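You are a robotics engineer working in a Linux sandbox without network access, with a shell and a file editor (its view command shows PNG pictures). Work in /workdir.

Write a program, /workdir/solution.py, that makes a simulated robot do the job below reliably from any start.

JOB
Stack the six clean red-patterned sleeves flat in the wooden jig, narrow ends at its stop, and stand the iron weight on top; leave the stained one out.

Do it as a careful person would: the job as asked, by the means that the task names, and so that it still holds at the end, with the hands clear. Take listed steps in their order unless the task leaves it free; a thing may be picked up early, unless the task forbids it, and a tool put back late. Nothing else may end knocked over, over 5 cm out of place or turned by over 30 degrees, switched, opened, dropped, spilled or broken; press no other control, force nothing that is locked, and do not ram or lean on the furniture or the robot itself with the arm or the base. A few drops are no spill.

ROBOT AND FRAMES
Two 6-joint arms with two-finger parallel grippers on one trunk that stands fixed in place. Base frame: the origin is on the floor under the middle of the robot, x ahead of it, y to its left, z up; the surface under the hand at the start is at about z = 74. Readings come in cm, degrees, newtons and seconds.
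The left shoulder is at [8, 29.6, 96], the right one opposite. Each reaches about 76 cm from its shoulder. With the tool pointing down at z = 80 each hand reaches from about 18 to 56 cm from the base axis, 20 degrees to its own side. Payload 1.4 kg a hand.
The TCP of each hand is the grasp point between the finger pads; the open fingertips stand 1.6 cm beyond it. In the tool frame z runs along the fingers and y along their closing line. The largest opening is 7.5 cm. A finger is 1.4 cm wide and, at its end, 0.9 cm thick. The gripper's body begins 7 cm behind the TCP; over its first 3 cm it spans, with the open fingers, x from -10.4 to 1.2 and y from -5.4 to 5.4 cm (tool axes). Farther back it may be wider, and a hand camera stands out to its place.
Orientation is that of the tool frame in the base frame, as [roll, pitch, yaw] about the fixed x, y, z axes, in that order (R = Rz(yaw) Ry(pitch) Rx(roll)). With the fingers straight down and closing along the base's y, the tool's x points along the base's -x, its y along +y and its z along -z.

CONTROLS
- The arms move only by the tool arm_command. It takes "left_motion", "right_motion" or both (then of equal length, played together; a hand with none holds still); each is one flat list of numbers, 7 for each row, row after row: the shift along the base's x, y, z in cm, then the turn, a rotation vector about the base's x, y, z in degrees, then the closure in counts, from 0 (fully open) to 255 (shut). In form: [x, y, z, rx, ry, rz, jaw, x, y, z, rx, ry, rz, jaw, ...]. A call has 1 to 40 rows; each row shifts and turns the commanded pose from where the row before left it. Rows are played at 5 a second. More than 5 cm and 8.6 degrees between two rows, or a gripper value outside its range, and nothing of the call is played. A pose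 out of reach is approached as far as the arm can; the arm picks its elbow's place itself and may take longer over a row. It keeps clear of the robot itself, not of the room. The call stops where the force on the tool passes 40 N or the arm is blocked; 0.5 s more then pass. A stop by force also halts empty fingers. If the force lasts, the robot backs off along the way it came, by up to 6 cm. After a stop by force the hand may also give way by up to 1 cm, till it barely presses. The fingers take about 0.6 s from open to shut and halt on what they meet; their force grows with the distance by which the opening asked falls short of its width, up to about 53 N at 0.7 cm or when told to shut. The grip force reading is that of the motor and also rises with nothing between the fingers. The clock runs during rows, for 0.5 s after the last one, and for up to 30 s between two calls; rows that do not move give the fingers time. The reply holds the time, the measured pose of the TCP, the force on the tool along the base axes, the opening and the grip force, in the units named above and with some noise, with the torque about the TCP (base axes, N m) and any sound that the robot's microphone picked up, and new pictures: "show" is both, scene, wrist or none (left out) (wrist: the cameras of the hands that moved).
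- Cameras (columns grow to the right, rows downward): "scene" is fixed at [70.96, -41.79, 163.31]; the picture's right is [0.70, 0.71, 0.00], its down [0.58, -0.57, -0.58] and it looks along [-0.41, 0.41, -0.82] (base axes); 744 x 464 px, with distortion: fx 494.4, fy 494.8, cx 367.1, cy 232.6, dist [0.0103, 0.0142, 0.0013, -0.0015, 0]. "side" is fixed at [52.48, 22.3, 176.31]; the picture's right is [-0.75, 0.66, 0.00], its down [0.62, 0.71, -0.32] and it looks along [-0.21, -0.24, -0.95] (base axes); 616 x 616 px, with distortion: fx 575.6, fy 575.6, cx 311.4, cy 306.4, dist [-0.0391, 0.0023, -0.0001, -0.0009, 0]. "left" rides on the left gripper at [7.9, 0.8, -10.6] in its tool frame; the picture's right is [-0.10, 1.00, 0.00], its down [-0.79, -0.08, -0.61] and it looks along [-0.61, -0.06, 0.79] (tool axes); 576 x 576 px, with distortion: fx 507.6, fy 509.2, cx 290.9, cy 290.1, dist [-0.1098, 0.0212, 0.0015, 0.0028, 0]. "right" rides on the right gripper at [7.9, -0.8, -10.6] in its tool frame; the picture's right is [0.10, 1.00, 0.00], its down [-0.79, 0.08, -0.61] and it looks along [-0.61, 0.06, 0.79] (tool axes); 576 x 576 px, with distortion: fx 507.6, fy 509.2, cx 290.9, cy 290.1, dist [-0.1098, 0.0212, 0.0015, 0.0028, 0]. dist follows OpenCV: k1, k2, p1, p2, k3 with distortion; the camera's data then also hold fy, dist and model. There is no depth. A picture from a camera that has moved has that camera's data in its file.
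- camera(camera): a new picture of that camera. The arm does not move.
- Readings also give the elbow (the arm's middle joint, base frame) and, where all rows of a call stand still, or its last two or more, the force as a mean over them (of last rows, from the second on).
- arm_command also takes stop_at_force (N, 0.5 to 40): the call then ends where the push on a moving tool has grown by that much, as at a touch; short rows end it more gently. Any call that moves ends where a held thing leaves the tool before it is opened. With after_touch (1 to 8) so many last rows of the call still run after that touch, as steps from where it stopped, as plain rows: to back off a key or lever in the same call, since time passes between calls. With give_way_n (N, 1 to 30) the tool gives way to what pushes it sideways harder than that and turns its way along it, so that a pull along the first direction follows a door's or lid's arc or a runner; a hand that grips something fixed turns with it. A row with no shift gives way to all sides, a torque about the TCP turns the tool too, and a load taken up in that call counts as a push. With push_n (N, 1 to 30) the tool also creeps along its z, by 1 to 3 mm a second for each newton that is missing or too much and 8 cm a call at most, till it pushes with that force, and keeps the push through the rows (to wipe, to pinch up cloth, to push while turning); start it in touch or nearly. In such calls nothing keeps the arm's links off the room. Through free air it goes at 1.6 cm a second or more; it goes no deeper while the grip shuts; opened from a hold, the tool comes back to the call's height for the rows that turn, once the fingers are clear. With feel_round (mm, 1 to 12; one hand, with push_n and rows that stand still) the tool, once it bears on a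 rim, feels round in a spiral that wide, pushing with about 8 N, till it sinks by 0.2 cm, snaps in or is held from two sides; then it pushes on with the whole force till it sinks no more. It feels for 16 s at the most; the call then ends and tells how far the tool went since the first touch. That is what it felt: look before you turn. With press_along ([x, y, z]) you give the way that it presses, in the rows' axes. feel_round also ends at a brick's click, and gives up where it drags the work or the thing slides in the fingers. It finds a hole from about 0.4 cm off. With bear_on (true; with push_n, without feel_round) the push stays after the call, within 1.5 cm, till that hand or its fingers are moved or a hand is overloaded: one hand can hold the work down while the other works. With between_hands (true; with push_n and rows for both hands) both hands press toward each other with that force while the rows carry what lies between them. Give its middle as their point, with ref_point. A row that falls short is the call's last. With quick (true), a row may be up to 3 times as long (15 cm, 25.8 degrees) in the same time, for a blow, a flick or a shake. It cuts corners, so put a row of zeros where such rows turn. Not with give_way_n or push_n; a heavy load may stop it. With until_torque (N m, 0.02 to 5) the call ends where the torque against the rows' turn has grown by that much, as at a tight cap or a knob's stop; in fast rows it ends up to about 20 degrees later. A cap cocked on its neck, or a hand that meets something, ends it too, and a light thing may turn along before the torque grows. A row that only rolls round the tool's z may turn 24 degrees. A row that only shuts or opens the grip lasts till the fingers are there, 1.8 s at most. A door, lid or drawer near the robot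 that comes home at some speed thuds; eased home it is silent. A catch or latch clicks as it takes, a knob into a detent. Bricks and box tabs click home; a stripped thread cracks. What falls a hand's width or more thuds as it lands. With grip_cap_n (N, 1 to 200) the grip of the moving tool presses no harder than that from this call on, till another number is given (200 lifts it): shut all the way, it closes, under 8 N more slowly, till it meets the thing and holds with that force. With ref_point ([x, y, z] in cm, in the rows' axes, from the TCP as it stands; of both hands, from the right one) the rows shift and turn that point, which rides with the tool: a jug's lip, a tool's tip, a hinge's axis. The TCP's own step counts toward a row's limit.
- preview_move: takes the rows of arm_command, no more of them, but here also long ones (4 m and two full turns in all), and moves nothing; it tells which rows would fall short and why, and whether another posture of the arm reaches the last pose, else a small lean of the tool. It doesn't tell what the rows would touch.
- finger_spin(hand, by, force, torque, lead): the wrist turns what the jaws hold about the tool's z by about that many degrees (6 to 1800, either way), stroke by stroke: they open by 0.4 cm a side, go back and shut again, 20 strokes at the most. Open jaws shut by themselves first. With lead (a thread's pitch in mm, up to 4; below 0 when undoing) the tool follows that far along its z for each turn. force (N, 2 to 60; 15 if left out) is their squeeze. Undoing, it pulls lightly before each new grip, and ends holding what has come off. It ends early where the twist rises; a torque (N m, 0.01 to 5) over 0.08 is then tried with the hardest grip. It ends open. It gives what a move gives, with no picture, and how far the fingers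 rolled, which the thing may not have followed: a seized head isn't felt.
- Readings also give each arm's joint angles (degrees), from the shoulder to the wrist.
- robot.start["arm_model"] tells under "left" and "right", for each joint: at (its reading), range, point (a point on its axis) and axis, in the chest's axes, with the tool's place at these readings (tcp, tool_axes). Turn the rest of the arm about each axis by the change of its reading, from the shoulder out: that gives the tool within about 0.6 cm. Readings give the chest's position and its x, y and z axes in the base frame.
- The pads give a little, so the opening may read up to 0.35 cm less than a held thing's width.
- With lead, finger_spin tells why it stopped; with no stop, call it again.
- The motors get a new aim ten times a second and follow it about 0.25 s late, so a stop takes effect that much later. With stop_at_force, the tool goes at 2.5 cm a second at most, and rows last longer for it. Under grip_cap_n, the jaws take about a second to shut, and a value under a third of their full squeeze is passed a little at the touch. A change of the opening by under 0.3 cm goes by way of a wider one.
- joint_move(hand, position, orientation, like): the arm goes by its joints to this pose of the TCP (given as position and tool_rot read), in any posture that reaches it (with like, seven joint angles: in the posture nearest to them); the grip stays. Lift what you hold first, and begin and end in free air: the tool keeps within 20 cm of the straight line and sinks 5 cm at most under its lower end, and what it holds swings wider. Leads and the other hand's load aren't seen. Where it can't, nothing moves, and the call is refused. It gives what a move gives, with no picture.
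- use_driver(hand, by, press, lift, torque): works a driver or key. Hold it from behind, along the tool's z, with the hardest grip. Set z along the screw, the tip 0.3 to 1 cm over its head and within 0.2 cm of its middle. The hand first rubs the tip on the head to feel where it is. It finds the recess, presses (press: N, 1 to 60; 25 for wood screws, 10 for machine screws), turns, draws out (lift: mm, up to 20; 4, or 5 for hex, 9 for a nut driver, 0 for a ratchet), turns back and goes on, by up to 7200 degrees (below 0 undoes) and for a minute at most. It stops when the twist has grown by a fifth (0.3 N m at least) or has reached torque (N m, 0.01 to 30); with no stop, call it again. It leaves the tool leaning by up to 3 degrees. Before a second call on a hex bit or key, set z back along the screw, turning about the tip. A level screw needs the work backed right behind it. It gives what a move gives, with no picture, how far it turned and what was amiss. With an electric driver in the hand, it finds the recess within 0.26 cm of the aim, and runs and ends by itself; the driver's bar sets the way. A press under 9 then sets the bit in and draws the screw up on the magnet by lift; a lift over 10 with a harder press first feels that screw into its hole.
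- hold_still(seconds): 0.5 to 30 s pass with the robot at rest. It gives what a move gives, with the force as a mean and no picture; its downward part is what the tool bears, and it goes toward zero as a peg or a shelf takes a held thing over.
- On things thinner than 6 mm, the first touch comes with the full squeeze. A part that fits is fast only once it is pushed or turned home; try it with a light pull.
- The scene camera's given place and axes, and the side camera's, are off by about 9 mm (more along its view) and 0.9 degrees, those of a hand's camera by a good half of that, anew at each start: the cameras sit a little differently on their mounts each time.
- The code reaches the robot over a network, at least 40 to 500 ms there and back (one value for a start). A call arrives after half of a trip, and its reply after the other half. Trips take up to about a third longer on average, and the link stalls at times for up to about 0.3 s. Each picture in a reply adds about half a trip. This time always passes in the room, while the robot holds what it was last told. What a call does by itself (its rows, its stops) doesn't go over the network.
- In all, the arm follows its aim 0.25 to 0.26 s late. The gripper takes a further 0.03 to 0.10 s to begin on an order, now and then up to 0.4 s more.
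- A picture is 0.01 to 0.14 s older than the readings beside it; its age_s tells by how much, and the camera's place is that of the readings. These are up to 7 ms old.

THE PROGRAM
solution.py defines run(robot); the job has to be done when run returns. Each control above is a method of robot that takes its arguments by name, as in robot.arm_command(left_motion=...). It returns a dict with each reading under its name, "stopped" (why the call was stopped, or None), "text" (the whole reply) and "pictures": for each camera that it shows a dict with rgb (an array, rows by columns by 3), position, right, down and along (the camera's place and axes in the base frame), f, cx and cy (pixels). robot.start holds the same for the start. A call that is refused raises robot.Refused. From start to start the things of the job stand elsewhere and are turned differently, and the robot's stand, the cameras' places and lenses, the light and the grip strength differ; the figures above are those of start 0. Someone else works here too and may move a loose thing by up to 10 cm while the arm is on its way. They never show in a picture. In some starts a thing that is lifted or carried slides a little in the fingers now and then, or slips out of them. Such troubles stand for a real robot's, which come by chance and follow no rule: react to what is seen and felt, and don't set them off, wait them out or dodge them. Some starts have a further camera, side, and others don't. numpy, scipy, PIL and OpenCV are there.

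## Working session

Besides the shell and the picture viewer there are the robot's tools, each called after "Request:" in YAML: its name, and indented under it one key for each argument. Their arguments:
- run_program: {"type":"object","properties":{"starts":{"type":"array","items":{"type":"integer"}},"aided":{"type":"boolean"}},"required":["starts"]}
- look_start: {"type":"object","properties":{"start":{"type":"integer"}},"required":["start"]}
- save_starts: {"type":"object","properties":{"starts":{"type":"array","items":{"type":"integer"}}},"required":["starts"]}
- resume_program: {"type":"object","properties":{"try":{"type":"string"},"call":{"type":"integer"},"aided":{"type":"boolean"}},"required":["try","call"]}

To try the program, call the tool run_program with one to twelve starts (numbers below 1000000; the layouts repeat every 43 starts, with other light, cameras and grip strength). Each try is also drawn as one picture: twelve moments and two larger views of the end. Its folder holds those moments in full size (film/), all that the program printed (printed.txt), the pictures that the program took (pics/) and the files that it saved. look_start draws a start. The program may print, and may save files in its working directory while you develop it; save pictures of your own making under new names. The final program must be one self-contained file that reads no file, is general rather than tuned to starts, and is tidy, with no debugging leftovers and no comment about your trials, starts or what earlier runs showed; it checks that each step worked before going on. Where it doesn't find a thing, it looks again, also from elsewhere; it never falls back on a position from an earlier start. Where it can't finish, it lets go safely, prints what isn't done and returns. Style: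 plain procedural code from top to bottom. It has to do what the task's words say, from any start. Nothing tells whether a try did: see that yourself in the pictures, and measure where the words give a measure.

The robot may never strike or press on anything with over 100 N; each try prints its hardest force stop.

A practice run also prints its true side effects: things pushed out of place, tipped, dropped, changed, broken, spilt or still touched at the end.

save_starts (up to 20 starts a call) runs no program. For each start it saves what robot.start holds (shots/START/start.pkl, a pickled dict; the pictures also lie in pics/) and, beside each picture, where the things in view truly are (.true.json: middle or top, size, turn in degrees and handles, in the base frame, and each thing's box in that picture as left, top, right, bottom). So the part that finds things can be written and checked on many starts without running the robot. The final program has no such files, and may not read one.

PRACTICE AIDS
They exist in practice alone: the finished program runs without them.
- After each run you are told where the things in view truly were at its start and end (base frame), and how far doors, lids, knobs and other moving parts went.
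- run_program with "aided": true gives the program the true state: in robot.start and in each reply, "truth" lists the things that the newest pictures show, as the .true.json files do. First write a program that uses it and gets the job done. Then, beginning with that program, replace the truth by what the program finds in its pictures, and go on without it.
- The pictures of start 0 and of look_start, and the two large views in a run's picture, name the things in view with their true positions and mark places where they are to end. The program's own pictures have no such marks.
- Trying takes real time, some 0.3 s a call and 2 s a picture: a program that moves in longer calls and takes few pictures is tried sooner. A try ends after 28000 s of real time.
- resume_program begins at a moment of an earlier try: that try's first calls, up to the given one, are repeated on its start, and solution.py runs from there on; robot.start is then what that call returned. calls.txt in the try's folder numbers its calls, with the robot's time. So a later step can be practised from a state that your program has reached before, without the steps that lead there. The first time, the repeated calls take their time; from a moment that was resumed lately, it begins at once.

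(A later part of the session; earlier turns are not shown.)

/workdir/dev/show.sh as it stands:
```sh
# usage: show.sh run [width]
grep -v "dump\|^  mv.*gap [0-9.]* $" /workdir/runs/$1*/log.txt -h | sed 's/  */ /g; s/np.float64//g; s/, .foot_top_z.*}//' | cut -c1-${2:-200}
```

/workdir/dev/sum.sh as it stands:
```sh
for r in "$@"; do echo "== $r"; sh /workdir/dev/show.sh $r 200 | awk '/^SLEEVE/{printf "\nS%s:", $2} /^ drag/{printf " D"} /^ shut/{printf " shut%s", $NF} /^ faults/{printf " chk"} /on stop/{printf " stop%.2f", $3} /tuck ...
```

```bash
cd /workdir; sh dev/sum.sh 065_start43 065_start44 065_start45 065_start46 065_start47 065_start48 065_start51 065_start52 065_start56 065_start57 065_start58 065_start62 | tr '\n' ' ' | sed 's/==/\n==/g; s/ chk stop0.00/./g; s/shut//g'; echo; grep -v dump runs/065_start51/log.txt | sed 's/  */ /g; s/np.float64//g' | tail -42 | cut -c1-330
```

```text
== 065_start43  S0: 0.16. S1: 0.15. S2: D D RESYNC S3: 0.18. S4: D D RESYNC 0.16. S5: D D D RESYNC D RESYNC 0.15. S6: D D D D RESYNC 0.16. D D RESYNC W: knob knob W: 
== 065_start44  S0: 0.17. S1: 0.18. S2: D D S3: 0.0 0.15. S4: D D 0.13. S5: D D D 0.14. S6: D D D D 0.16. D D W: knob knob W: 
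== 065_start45  S0: 0.15. S1: 0.12. S2: D D S3: 0.16. S4: 0.2 chk D. S5: D D D 0.12. S6: D D D D 0.09. D D W: knob knob W: 
== 065_start46  S0: 0.12. S1: 0.14 chk. S2: D D RESYNC S3: 0.15 chk. S4: D D 0.16 chk. S5: D D D D 0.16 chk. S6: D D D D 0.15 chk chk D. D D W: RESYNC knob knob W: knob knob W: 
== 065_start47  S0: 0.14. S1: 0.13. S2: D D S3: D D 0.14. S4: D D 0.16. S5: D D D 0.08. S6: D D D D 0.17. D D W: knob knob W: 
== 065_start48  S0: 0.14. S1: 0.16. S2: D D S3: 0.15. S4: 0.14. S5: D D D D 0.18. S6: D D D 0.18. D D W: knob knob W: 
== 065_start51  S0: STOPPED RESYNC STOPPED 0.02 STOPPED RESYNC STOPPED 0.12 chk D. S1: 0.15 chk D. S2: D D S3: 0.0 0.0 0.0 D 0.11. S4: 0.15. S5: D D D 0.15. S6: D STOPPED RESYNC STOPPED D D 0.0 0.02 0.0 D 0.11 chk D STOPPED RESYNC STOPPED STOPPED RESYNC STOPPED STOPPED RESYNC STOPPED STOPPED RESYNC STOPPED Not done: stacking the clean sleeves and standing the weight on them, because the right arm is blocked. Not done: taking the right hand clear, because the right arm is blocked. 
== 065_start52  S0: 0.15. S1: 0.14. S2: D D S3: D 0.17. S4: D D 0.18. S5: D D D 0.14. S6: D D D 0.16. D D W: knob knob W: 
== 065_start56  S0: 0.16. S1: 0.14. S2: D D S3: D 0.14. S4: D D 0.16. S5: D D D 0.14. S6: D D D 0.14. D D W: knob knob W: 
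== 065_start57  S0: 0.13. S1: 0.16. S2: D D S3: 0.15. S4: D D 0.15. S5: D D D 0.16. S6: D D D 0.15. D D W: knob knob W: 
== 065_start58  S0: 0.15. S1: 0.11. S2: D D S3: D 0.11. S4: D D 0.11. S5: D D D STOPPED RESYNC STOPPED STOPPED RESYNC STOPPED Not done: stacking the clean sleeves and standing the weight on them, because sleeve 6 of the row is not found. 
== 065_start62  S0: 0.14. S1: 0.14. S2: D D S3: 0.11. S4: 0.0 0.11. S5: D D D 0.19. S6: D D D 0.16. D D W: knob knob W: 
 slid [-0.03 -0.48 0.22]
 mv r t 577.4 err [-0.05 -0.3 -0.01] [-0.52 -0.04 0.27] F [-4.1 -6. 4.1] gap 3.44 
 slid [-0.05 0.08 0.07]
 mv r t 579.0 err [-0.03 -1.19 -0.02] [-2.16 1.06 -0.67] F [-4.5 -9.6 7.9] gap 3.47 
 slid [-0.07 0.23 0.05]
 mv r t 581.6 err [-0.51 -0.87 -0.25] [-1.78 0.31 0.04] F [0.8 2.1 3.1] gap 3.44 
 shut 15.42 [15.27 -2.82 1.99] 0.11
 mv r t 585.4 err [ 0.04 -0.33 0.06] [-0.47 -0.8 -0.06] F [ 3.1 3.4 -2.3] gap 0.11 
 mv r t 587.0 err [ 0.24 -0.52 -0.28] [-1.82 -0.13 -1.36] F [ 4.7 2.4 -3.5] gap 0.11 
 mv r t 588.5 err [ 0.65 -0.69 -0.37] [-2.52 -0.53 -1.68] F [-4.7 0.9 2.5] gap 0.11 
 mv r t 590.3 err [ 0.58 -0.91 -0.45] [-2.41 -1.05 -1.24] F [-4.7 3.3 1.3] gap 0.11 
 mv r t 593.1 err [ 0.5 -0.6 -0.24] [-0.72 -2.33 -1.52] F [ 1.9 -2.8 -3.6] gap 0.11 
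 mv r t 594.7 err [ 0.98 -0.24 0.18] [-0.91 -2.77 -0.74] F [ 1.7 -3.4 -3.6] gap 0.11 
 mv r t 598.6 err [ 0.25 -0.16 0.1 ] [ 0.07 0.54 -0.9 ] F [ 0.9 1.3 -4.4] gap 2.01 
 cam [ 0. 0. -0.] [-0.45 0.15 -0.07 0.02 -0.53 -0.49] 89 0.91
 mv r t 601.3 err [-0.18 0.02 0.24] [0.01 0.63 1.89] F [ 3.2 -2.8 -1.1] gap 7.46 
 cam [ 0. 0. -0.] [-0.1 -0.78 0.37 -0.21 0.94 1.12] 418 0.96
 seen [12 13 14 16]
 faults [0. 0. 0.01 0. ] [0.85 0.85 0.85 0.85 0.85 0.75 0.85 0.75 0.75]
 drag [-0.95 0. 0. ] (7, 0, 0) (0, -8, (55.0))
 mv r t 604.7 err [-0.71 0.09 -1.09] [ 2.3 -0.57 0.79] F [0.3 0.1 3.4] gap 0.0 
 mv r t 605.9 err [ 0.49 0.46 -0.56] [ 1.76 -2.45 0.81] F [ 0.4 -2. 1.8] gap 0.0 
 mv r t 607.0 err [-0.94 -0.59 -0.33] [-0.75 1.37 0.06] F [-1.8 -2.4 -1.1] gap 0.0 
 mv r t 608.2 err [-0.08 0.06 -0.14] [ 0.21 -0.23 -0.13] F [-1.1 -2.2 -1.6] gap 0.0 
 mv r t 609.8 err [-1.66 -1. 0.45] [-1.16 1.97 1.29] F [-3.2 1. 15. ] gap 0.0 
 touch [-1.72 -1.03 -0.03] -0.4721653798079869
 mv r t 611.2 err [1.22 0.32 0.38] [-1.22 1.9 1.28] F [34.6 16.7 -0.6] gap 0.0 
 short [-0.7 -0.03 -0. ] [34.6 16.7 -0.6]
 mv r t 612.5 err [ 0.07 -0.42 0.51] [-0.01 -0.55 0.42] F [8.6 1.6 4.4] gap 0.0 
 short [ 0.94 0.74 -0. ] [8.6 1.6 4.4]
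 mv r t 613.9 err [-0.57 -0.93 0.43] [-0.04 -0.41 0.33] F [-12.3 -15.9 13.9] gap 0.0 
 short [ 0.92 0.73 -0. ] [-12.3 -15.9 13.9]
 mv r t 615.3 err [-1.4 -1.49 0.3 ] [-0.38 0.17 0.17] F [-19. -19.6 12.6] gap 0.0 
 short [1.1 0.78 0. ] [-19. -19.6 12.6]
 mv r t 616.9 err [ 0.11 -0.14 -3.69] [-0.32 -0.1 -0.16] F [ 1.5 0.8 -4.4] gap 0.0 stopped in row 3 (right hand): the force on the tool passed its limit at 40 N (the readings are from after the stop); the commanded pose is now the measured one
 RESYNC 3.7 ['stopped in row 3 (right hand): the force on the tool passed its limit at 40 N (the readings are from after the stop); the commanded pose is now the measured one']
 mv r t 619.9 err [ 0.03 -0.05 -3.64] [-0.32 0.26 -0.02] F [-0.1 0.2 -1.9] gap 0.0 stopped in row 4 (right hand): the force on the tool changed by as much as was asked; the commanded pose now lies on the row's line, as far along as the tool got
 RESYNC 3.64 ["stopped in row 4 (right hand): the force on the tool changed by as much as was asked; the commanded pose now lies on the row's line, as far along as the tool got"]
 mv r t 621.4 err [ -2.24 21.36 -19.24] [ 4.32 -7.24 55.51] F [ 1.2 1.4 -4. ] gap 0.0 stopped in row 4 (right hand): the force on the tool passed its limit at 40 N (the readings are from after the stop); the commanded pose is now the measured one
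 RESYNC 28.83 ['stopped in row 4 (right hand): the force on the tool passed its limit at 40 N (the readings are from after the stop); the commanded pose is now the measured one']
 mv r t 624.3 err [ -2.28 21.38 -19.19] [ 4.46 -7.05 55.52] F [ 0.2 0.2 -2.8] gap 0.0 stopped in row 4 (right hand): the force on the tool changed by as much as was asked; the commanded pose now lies on the row's line, as far along as the tool got
 RESYNC 28.82 ["stopped in row 4 (right hand): the force on the tool changed by as much as was asked; the commanded pose now lies on the row's line, as far along as the tool got"]
```

```bash
cd /workdir; grep -v dump runs/065_start58/log.txt | sed 's/  */ /g; s/np.float64//g' | awk '/SLEEVE 5/,0' | cut -c1-300 | tail -70
```

```text
SLEEVE 5
 mv r t 260.3 err [ 0.13 0.16 -0.08] [-0.17 -0.14 -0.73] F [-0.4 0.8 -3.5] gap 7.47 
 mv l t 262.6 err [-0.03 -0.07 -0.09] [ 0.14 -0.18 -0.25] F [ 5.4 1.5 -0.1] gap 7.51 
 cam [ 0. 0. -0.] [ 0.58 0.16 0.02 -0.2 0.18 0.43] 175 1.03
 sleeve 5 [-0.01 51.95 -0.56] [ 0.09 -0.02 -0.13 -0.7 0.09 -0.35] 209 [1. 1.01] blot 0.0
 drag [-0.64 -7.25 0.56] [11.38 -1.5 0. ] (0, -8, (-40.09060544745925))
 mv l t 264.9 err [-0.14 -0.23 0.27] [0.1 0.72 1.23] F [0.2 0.3 2.3] gap 0.0 
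 mv l t 266.2 err [ 0.02 -0.03 0.16] [-0.01 0.22 0.36] F [ 0. -0.5 2.7] gap 0.0 
 mv l t 267.8 err [-0.22 -0.09 0.74] [-0.19 0.46 -0.07] F [-1. -1.9 12.1] gap 0.0 
 touch [-0.23 -0.09 -0.34] -1.072165379807987
 mv l t 269.1 err [1.14 1.35 0.98] [ 3.6 -1.91 0.05] F [2.3 4.9 6.6] gap 0.0 
 short [-0.16 -0.99 -0. ] [2.3 4.9 6.6]
 mv l t 271.1 err [1.01 1.41 0.91] [ 3.66 -2.19 0.27] F [2.1 5.1 8.8] gap 0.0 
 short [ 0.08 -0.36 -0. ] [2.1 5.1 8.8]
 mv l t 272.9 err [1.26 1.92 0.9 ] [ 5.76 -2.09 0.11] F [ 1.7 5.6 13. ] gap 0.0 
 short [-0.22 -0.62 -0. ] [ 1.7 5.6 13. ]
 mv l t 274.3 err [ 0.62 0.18 -0.18] [ 0.66 -1.46 -0.11] F [-0.6 -1.7 -3.8] gap 0.0 
 mv l t 276.2 err [-0.17 0.05 0.05] [ 0.07 -0.29 0.24] F [-1.3 -1.9 -4. ] gap 7.46 
 cam [ 0. 0. -0.] [-0.22 -0.09 -0.11 0.13 -0.47 -0.17] 212 1.0
 sleeve 5 [-1.06 44.9 1.01] [ 0.05 0.06 -0. -0.36 0.19 -0.17] 257 [1.01 0.99] blot 0.0
 drag [ 0.16 -7.08 -1.01] [11.9 -1.5 0. ] (0, -8, (-41.31082058612421))
 mv l t 278.6 err [-0.05 -0.28 0.12] [0.37 0.25 0.65] F [-3.8 0.5 -1. ] gap 0.01 
 mv l t 280.0 err [-0.03 -0.17 -0.02] [ 0.03 0.28 -0.48] F [ 0.1 -1.6 1.9] gap 0.01 
 mv l t 281.5 err [-0.16 0.01 0.76] [ 0.08 0.5 -0.09] F [-1.5 -3.4 14.4] gap 0.01 
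 touch [-0.17 0.01 -0.31] -1.072165379807987
 mv l t 282.9 err [0.79 1.15 0.86] [ 3.49 -1.1 0.16] F [ 2.5 2.8 13.8] gap 0.01 
 short [ 0.09 -1.07 0. ] [ 2.5 2.8 13.8]
 mv l t 284.8 err [0.4 1.51 0.82] [ 4.45 -0.84 0.18] F [ 0.3 5.3 14.2] gap 0.01 
 short [ 0.42 -0.67 0. ] [ 0.3 5.3 14.2]
 mv l t 286.8 err [0.6 2.54 0.95] [ 4.93 -1.23 1.95] F [-5.4 15.1 11.5] gap 0.01 
 short [-0.08 -1.23 -0. ] [-5.4 15.1 11.5]
 mv l t 288.3 err [0.35 1.43 0.84] [ 4.65 -1.2 -0.07] F [ 0.1 4.2 15. ] gap 0.01 
 short [0.23 0.73 0. ] [ 0.1 4.2 15. ]
 mv l t 289.6 err [-0.05 0.04 -0.77] [0.46 0.48 0.01] F [-1.1 -2.1 -4.3] gap 0.01 
 mv l t 291.8 err [ 0.21 0.12 -0.03] [-0.19 -0.22 0.42] F [-0.2 -1.2 -2.7] gap 7.45 
 cam [ 0. 0. -0.] [-0.32 -0.07 -0.09 0.91 -0.84 0.32] 253 1.01
 sleeve 5 [-1.14 37.73 -1.21] [-0.02 0.05 -0.13 0.06 -0.31 0.01] 276 [0.98 0.93] blot 0.0
 drag [ 0.46 -7.23 1.21] [12.01 -1.5 0. ] (0, -8, (-38.71485548707548))
 mv l t 294.3 err [ 0.05 -0.06 0.27] [0.13 0.12 0.91] F [-3.9 1.8 -0.3] gap 0.02 
 mv l t 295.6 err [-0.22 0.03 0.05] [-0.06 0.35 -0.43] F [-0.5 -0.2 2.9] gap 0.02 
 mv l t 297.2 err [ 0.39 -0.14 1. ] [ 0.03 -0.96 0.4 ] F [-2.7 0.9 17.5] gap 0.02 
 touch [ 0.42 -0.13 -0.07] -1.072165379807987
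 mv l t 298.5 err [0.55 0.98 0.89] [ 2.96 -1.42 0.15] F [-0.1 4.6 14.4] gap 0.02 
 short [ 0.12 -1.12 0. ] [-0.1 4.6 14.4]
 mv l t 300.2 err [0.57 3.06 0.93] [ 5.98 -1.4 1.87] F [-8. 17. 13.5] gap 0.02 
 short [ 0.01 -2.41 -0. ] [-8. 17. 13.5]
 mv l t 302.6 err [0.28 7.23 1.03] [ 7.98 -1.18 2.67] F [-1.7 6.4 2.3] gap 0.02 stopped in row 8 (left hand): the force on the tool passed its limit at 40 N (the readings are from after the stop); the commanded pose is now the measured one
 RESYNC 7.31 ['stopped in row 8 (left hand): the force on the tool passed its limit at 40 N (the readings are from after the stop); the commanded pose is now the measured one']
 short [ 0.29 -4.9 -0. ] [-1.7 6.4 2.3]
 mv l t 304.0 err [-0.19 0.23 -3.56] [6.5 0.1 0.96] F [ 3.7 -13.1 -27.6] gap 0.02 
 mv l t 305.7 err [ 5.67 0.96 -9.2 ] [ -0.4 -4.03 -20.8 ] F [ 3.1 1.1 -5.5] gap 1.42 stopped in row 6 (left hand): the force on the tool passed its limit at 40 N (the readings are from after the stop); the commanded pose is now the measured one
 RESYNC 10.85 ['stopped in row 6 (left hand): the force on the tool passed its limit at 40 N (the readings are from after the stop); the commanded pose is now the measured one']
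 mv l t 311.9 err [ 0.09 -0.18 0.2 ] [ 0.21 -0.07 -0.35] F [ 1.7 1.4 -3.9] gap 7.5 
 cam [ 0. 0. -0.] [-0.12 0.08 -0.1 0.62 -0.37 0.33] 101 0.62
 cam [ 0. 0.3 -0. ] [-0.11 -0.1 -0.09 0.49 -0.36 0.25] 102 0.63
 cam [ 0. 0.5 -0. ] [-0.12 -0.48 -0.1 0.56 -0.4 0.31] 101 0.62
 sleeve 5 [ 0.71 30.77 -11.57] [-0.08 0.09 -0.01 0.67 -0.08 0.35] 128 [0.62 0.01] blot 11.0
 mv l t 315.0 err [ 0.09 -0.05 0.13] [ 0.11 -0.05 -0.15] F [-1.2 -0.5 -4.7] gap 7.5 
 cam [ 0. 0. -0.] [-0.21 0.09 0.05 0.58 -0.13 0.15] 140 0.62
 cam [ 0. 0.3 -0. ] [-0.21 -0.14 0.07 0.52 -0.12 0.14] 140 0.62
 cam [ 0. 0.5 -0. ] [-0.2 -0.39 0.05 0.57 -0.1 0.14] 139 0.62
 sleeve 5 [-8.22 20.47 7.04] [-0.14 -0.01 0.13 0.75 0.16 0.26] 266 [0.69 0.28] blot 2.4375
 mv l t 318.2 err [ 0.06 -0.06 -0.06] [-0.2 -0.05 -0.05] F [-1.3 -0.6 -4.1] gap 7.5 
 cam [ 0. 0. -0.] [-0.23 -0. 0.05 0.57 0.08 0.03] 205 0.71
 cam [-0.3 0.3 -0. ] [ 0.06 -0.21 0.05 0.46 0.05 -0. ] 203 0.71
 cam [ 0. 0.5 -0. ] [-0.23 -0.51 0.04 0.58 0.07 0.04] 205 0.71
 sleeve 5 [-0.94 15.77 3. ] [ 0.02 -0.04 0. 0.05 0.04 0.02] 375 [0.66 0. ] blot 9.5
 mv r t 322.5 err [ 0.24 0.92 -0.51] [ 1.96 -0.73 -1.34] F [-6.1 0.5 -2.3] gap 7.47 
 mv l t 325.0 err [ 0.17 -0.01 -0.27] [ 0.25 -0.6 0.18] F [-5.4 -2. -3.6] gap 7.5 
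```

```bash
cd /workdir; ls; ls runs | tail -20; wc -l dev/p*.py dev/dbg.py solution.py
```

```text
dev
pics
runs
shots
solution.py
start0
062_start19
062_start3
063_start13
063_start19
063_start3
064_start12
064_start13
064_start3
065_start43
065_start44
065_start45
065_start46
065_start47
065_start48
065_start51
065_start52
065_start56
065_start57
065_start58
065_start62
   324 dev/p1.py
   193 dev/p2.py
   161 dev/p2_033.py
   327 dev/p3.py
   250 dev/p3_033.py
   168 dev/p4.py
   107 dev/p4_033.py
    50 dev/dbg.py
  1062 solution.py
  2642 total
```

```bash
cd /workdir; cat dev/p2.py
```

```text
# ---------------------------------------------------------------- arms

class Unfinished(Exception):
    """A step failed although it was tried again."""


JOINTS = [0, 1, 3, 4, 5, 6]
PLAY = np.array([0.3, 1.45, 1.15, 0.75, 0.85, 0.55])


def forward(arm, q):
    """Pose of the TCP at these joint angles, and how it changes with each of them."""
    model, axes, shift, joints = arm["model"], np.eye(3), arm["chest"], []
    for angle, j in zip(q, JOINTS):
        point, axis = axes @ model["point"][j] + shift, axes @ model["axis"][j]
        joints.append((point, axis))
        step = spin(axis * (angle - model["at"][j]))
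        axes, shift = step @ axes, step @ (shift - point) + point
    tcp = axes @ model["tcp"] + shift
    points, lines = np.array(joints).transpose(1, 0, 2)
    return tcp, axes @ np.transpose(model["tool_axes"]), np.vstack([np.radians(np.cross(lines, tcp - points).T), lines.T])


def inverse(arm, place, axes, q):
    """Joint angles for a pose, starting from q, and what is left of the distance to it."""
    low, high = np.array(arm["model"]["range"])[JOINTS].T
    for _ in range(25):
        tcp, now, jacobian = forward(arm, q)
        error = np.r_[place - tcp, rotvec(axes @ now.T)]
        if np.abs(error).max() < 0.005:
            break
        step = np.linalg.solve(jacobian.T @ jacobian + 1e-4 * np.eye(6), jacobian.T @ error)
        q = np.clip(q + step / max(1, np.abs(step).max() / 20), low, high)
    return q, np.abs(error).max()


def believe(arm, bias):
    """Take the joints to stand this far from their motors' readings."""
    arm["bias"] = bias
    arm["place"], arm["axes"], _ = forward(arm, arm["motors"] + bias)


def read(arm, reply):
    name = arm["name"]
    place, axes = np.array(reply[name + "_position"], float), turn(*reply[name + "_tool_rot"])
    arm["motors"] = inverse(arm, place, axes, np.array(reply[name + "_joint angles"], float)[JOINTS])[0]
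    arm["gap"], arm["force"], arm["reply"] = reply[name + "_finger_gap"], np.array(reply[name + "_force"], float), reply
    believe(arm, arm["bias"])


def new_arm(robot, name):
    arm = {"name": name, "robot": robot, "model": robot.start["arm_model"][name], "chest": np.array(robot.start["chest position"], float),
           "opening": 7.5, "lead": np.array([-PLAY, PLAY]), "bias": np.zeros(6), "mount": None, "located": False}
    read(arm, robot.start)
    arm["aim"], arm["home"] = (arm["place"], arm["axes"]), (arm["place"] - [3, 0, 0], arm["axes"])
    return arm


def learn(arm, way, moved):
    """Note how far each joint has stayed behind its aim: a small surprise is friction, a large one a load, which acts both ways."""
    lag = inverse(arm, *arm["aim"], arm["motors"])[0] - arm["motors"]
    change = lag - np.where(way > 0, arm["lead"][1], arm["lead"][0])
    driven = moved | (way * change > 0)
    change = np.where(driven, change, lag - np.clip(lag, *arm["lead"]))
    friction = np.clip(change, -0.3 - 0.5 * PLAY, 0.3 + 0.5 * PLAY)
    arm["lead"] = arm["lead"] + change - friction + friction * driven * np.where([way < 0, way > 0], 0.8, 0.15)


def move(arm, poses, opening=None, step=3.0, rest=1, free=True, **options):
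    """Take the TCP through the poses on straight lines, aiming each joint past its goal by its friction.

    In free air, where the arm comes to rest teaches how much that friction is, and a stopped move is finished slowly.
    Tells whether all rows were played; if not, the aim is taken anew from where the arm stands."""
    arm["opening"] = arm["opening"] if opening is None else opening
    counts = 255 * (1 - arm["opening"] / 7.5)
    origin, before, (aim, aim_axes) = arm["place"], arm["motors"], arm["aim"]
    lead = np.clip(inverse(arm, aim, aim_axes, before)[0] - before, *arm["lead"])
    place, axes, rows, passed, way = arm["place"], arm["axes"], [], [], np.zeros(6)
    q = anchor = before + arm["bias"]
    for k, (goal, goal_axes) in enumerate(poses):
        swing = rotvec(goal_axes @ axes.T)
        n = int(max(np.linalg.norm(goal - place) / step, np.linalg.norm(swing) / (2.5 * step))) + 1
        for s in np.arange(1, n + 1) / n:
            q = inverse(arm, place + s * (goal - place), spin(s * swing) @ axes, q)[0]
            moving = np.abs(q - anchor) > 0.08
            way, anchor = np.where(moving, np.sign(q - anchor), way), np.where(moving, q, anchor)
            lead = np.where(way > 0, arm["lead"][1], np.where(way < 0, arm["lead"][0], 0.6 * lead + 0.4 * arm["lead"].mean(0)))
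            target, target_axes, _ = forward(arm, q - arm["bias"] + lead)
            row = np.r_[target - aim, rotvec(target_axes @ aim_axes.T)]
            parts = int(max(np.linalg.norm(row[:3]) / 4.9, np.linalg.norm(row[3:]) / 8.4)) + 1
            rows += [[*(row / parts), counts]] * parts
            passed.append((place + (s - 0.5 / n) * (goal - place), k))
            aim, aim_axes = target, target_axes
        place, axes = goal, goal_axes
    rows += [[0, 0, 0, 0, 0, 0, counts]] * rest
    for k in range(0, len(rows), 40):
        chosen = {key: value for key, value in options.items() if key != "show" or k + 40 >= len(rows)}
        reply = arm["robot"].arm_command(**{arm["name"] + "_motion": np.ravel(rows[k:k + 40]).tolist()}, **chosen)
        stopped, short = bool(reply["stopped"]), "out of reach" in reply["text"]
        if stopped or short:
            break
    read(arm, reply)
    missing, loaded = np.linalg.norm(place - arm["place"]), arm["gap"] > arm["opening"] + 1
    arm["aim"] = aim, aim_axes
    if len(poses): note('  mv', arm["name"][0], 't %.1f' % reply['t'], 'err', arm['place'] - poses[-1][0], rotvec(arm['axes'] @ poses[-1][1].T), 'F', arm['force'], 'gap', arm['gap'], reply['stopped'] or '')  #D
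    if stopped or short or free and rest and missing > 2.5 and not loaded:
        arm["aim"] = forward(arm, arm["motors"] + (0 if stopped else lead))[:2]
        note('   RESYNC', round(missing, 2), [l for l in reply['text'].split('\n') if 'reach' in l or 'commanded' in l])  #D
    elif free and rest:
        learn(arm, way, way * (arm["motors"] - before) > 0.15)
    if stopped and free and passed and missing > 3:
        if "stop_at_force" in options and missing > np.linalg.norm(place - origin) - 1:
            raise Unfinished("the %s arm is blocked" % arm["name"])
        k = min(passed, key=lambda point: np.linalg.norm(point[0] - arm["place"]))[1]
        return move(arm, poses[k:], step=1, rest=rest, **dict(options, stop_at_force=30))
    return not (stopped or short)


def arrive(arm, pose, within, **options):
    """Move to a pose, and again while the arm comes to rest too far from it."""
    for _ in range(4):
        move(arm, [pose], **options)
        if np.linalg.norm(arm["place"] - pose[0]) < within:
            break


def tip_at(frame, point, tilt, gap=0.0):
    """The TCP pose that puts the right-hand fingertip at a point of a flat frame (z above the deck), the tool tilted from straight down."""
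    axes = turn(z=frame[2] + tilt[2]) @ turn(x=tilt[0]) @ turn(y=tilt[1]) @ DOWN
    return outof(frame, point) + [0, 0, DECK] - axes @ [0, -gap / 2, 1.6], axes


def tip_of(arm, frame, gap=0.0):
    return into(frame, arm["place"] + arm["axes"] @ [0, -gap / 2, 1.6]) - [0, 0, DECK]


def touch(arm, frame, point, tilt, gap=0.0):
    """Lower the fingertip toward this point, and on past it, until something holds it up. Returns its height there."""
    for depth in point[2] - np.array([0, 0.5, 1.0]):
        move(arm, [tip_at(frame, (point[0], point[1], depth), tilt, gap)], step=1, free=False)
        level = tip_of(arm, frame, gap)[2]
        note('   touch', tip_of(arm, frame, gap) - [point[0], point[1], 0], depth)  #D
        if level > depth + 0.3:
            break
    return level


def give(arm, way):
    """How far the soft joints let a fingertip go along each axis, for each cm that it is pushed up while it slides this way."""
    rates = forward(arm, arm["motors"])[2][:3]
    sideways = rates[:2] @ (PLAY * rates[2]) / (PLAY @ rates[2] ** 2)
    return np.r_[sideways * (0.65 - 0.5 * unit(way) @ outward(arm, arm["place"])), 1]


def from_shoulder(arm, point):
    return (point - arm["chest"] - arm["model"]["point"][0]) * [1, 1, 0]


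def outward(arm, point):
    return unit(from_shoulder(arm, point))


def bearing(arm, point):
    return np.degrees(np.arctan2(*outward(arm, point)[1::-1]))


def reaches(arm, pose, spare=2.5):
    return inverse(arm, pose[0] + spare * outward(arm, pose[0]), pose[1], arm["motors"])[1] < 0.05


def withdraw(arm):
    """Straight up, then back to the arm's resting place."""
    if np.linalg.norm(arm["place"] - arm["home"][0]) > 4:
        lift = arm["place"] + [0, 0, max(0, DECK + 10 - arm["place"][2])] - outward(arm, arm["place"])
        move(arm, [(lift, arm["axes"]), arm["home"]], rest=0)


def hand_view(arm):
    """What the hand's camera shows now, placed where the arm is believed to be."""
    name = arm["name"]
    picture = arm["reply"].get("pictures", {}).get(name) or arm["robot"].camera(camera=name)["pictures"][name]
    if arm["mount"] is None:
        arm["mount"] = find_mount(picture, *forward(arm, arm["motors"])[:2], arm["gap"])
    view = dict(new_view(picture), place=arm["place"] + arm["axes"] @ arm["mount"][0], axes=arm["axes"] @ arm["mount"][1])
    mask_fingers(view, arm["place"], arm["axes"], arm["gap"])
    return view


def correct(arm, change):
    q = inverse(arm, arm["place"] + change[:3], spin(change[3:]) @ arm["axes"], arm["motors"] + arm["bias"])[0]
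    believe(arm, q - arm["motors"])
```

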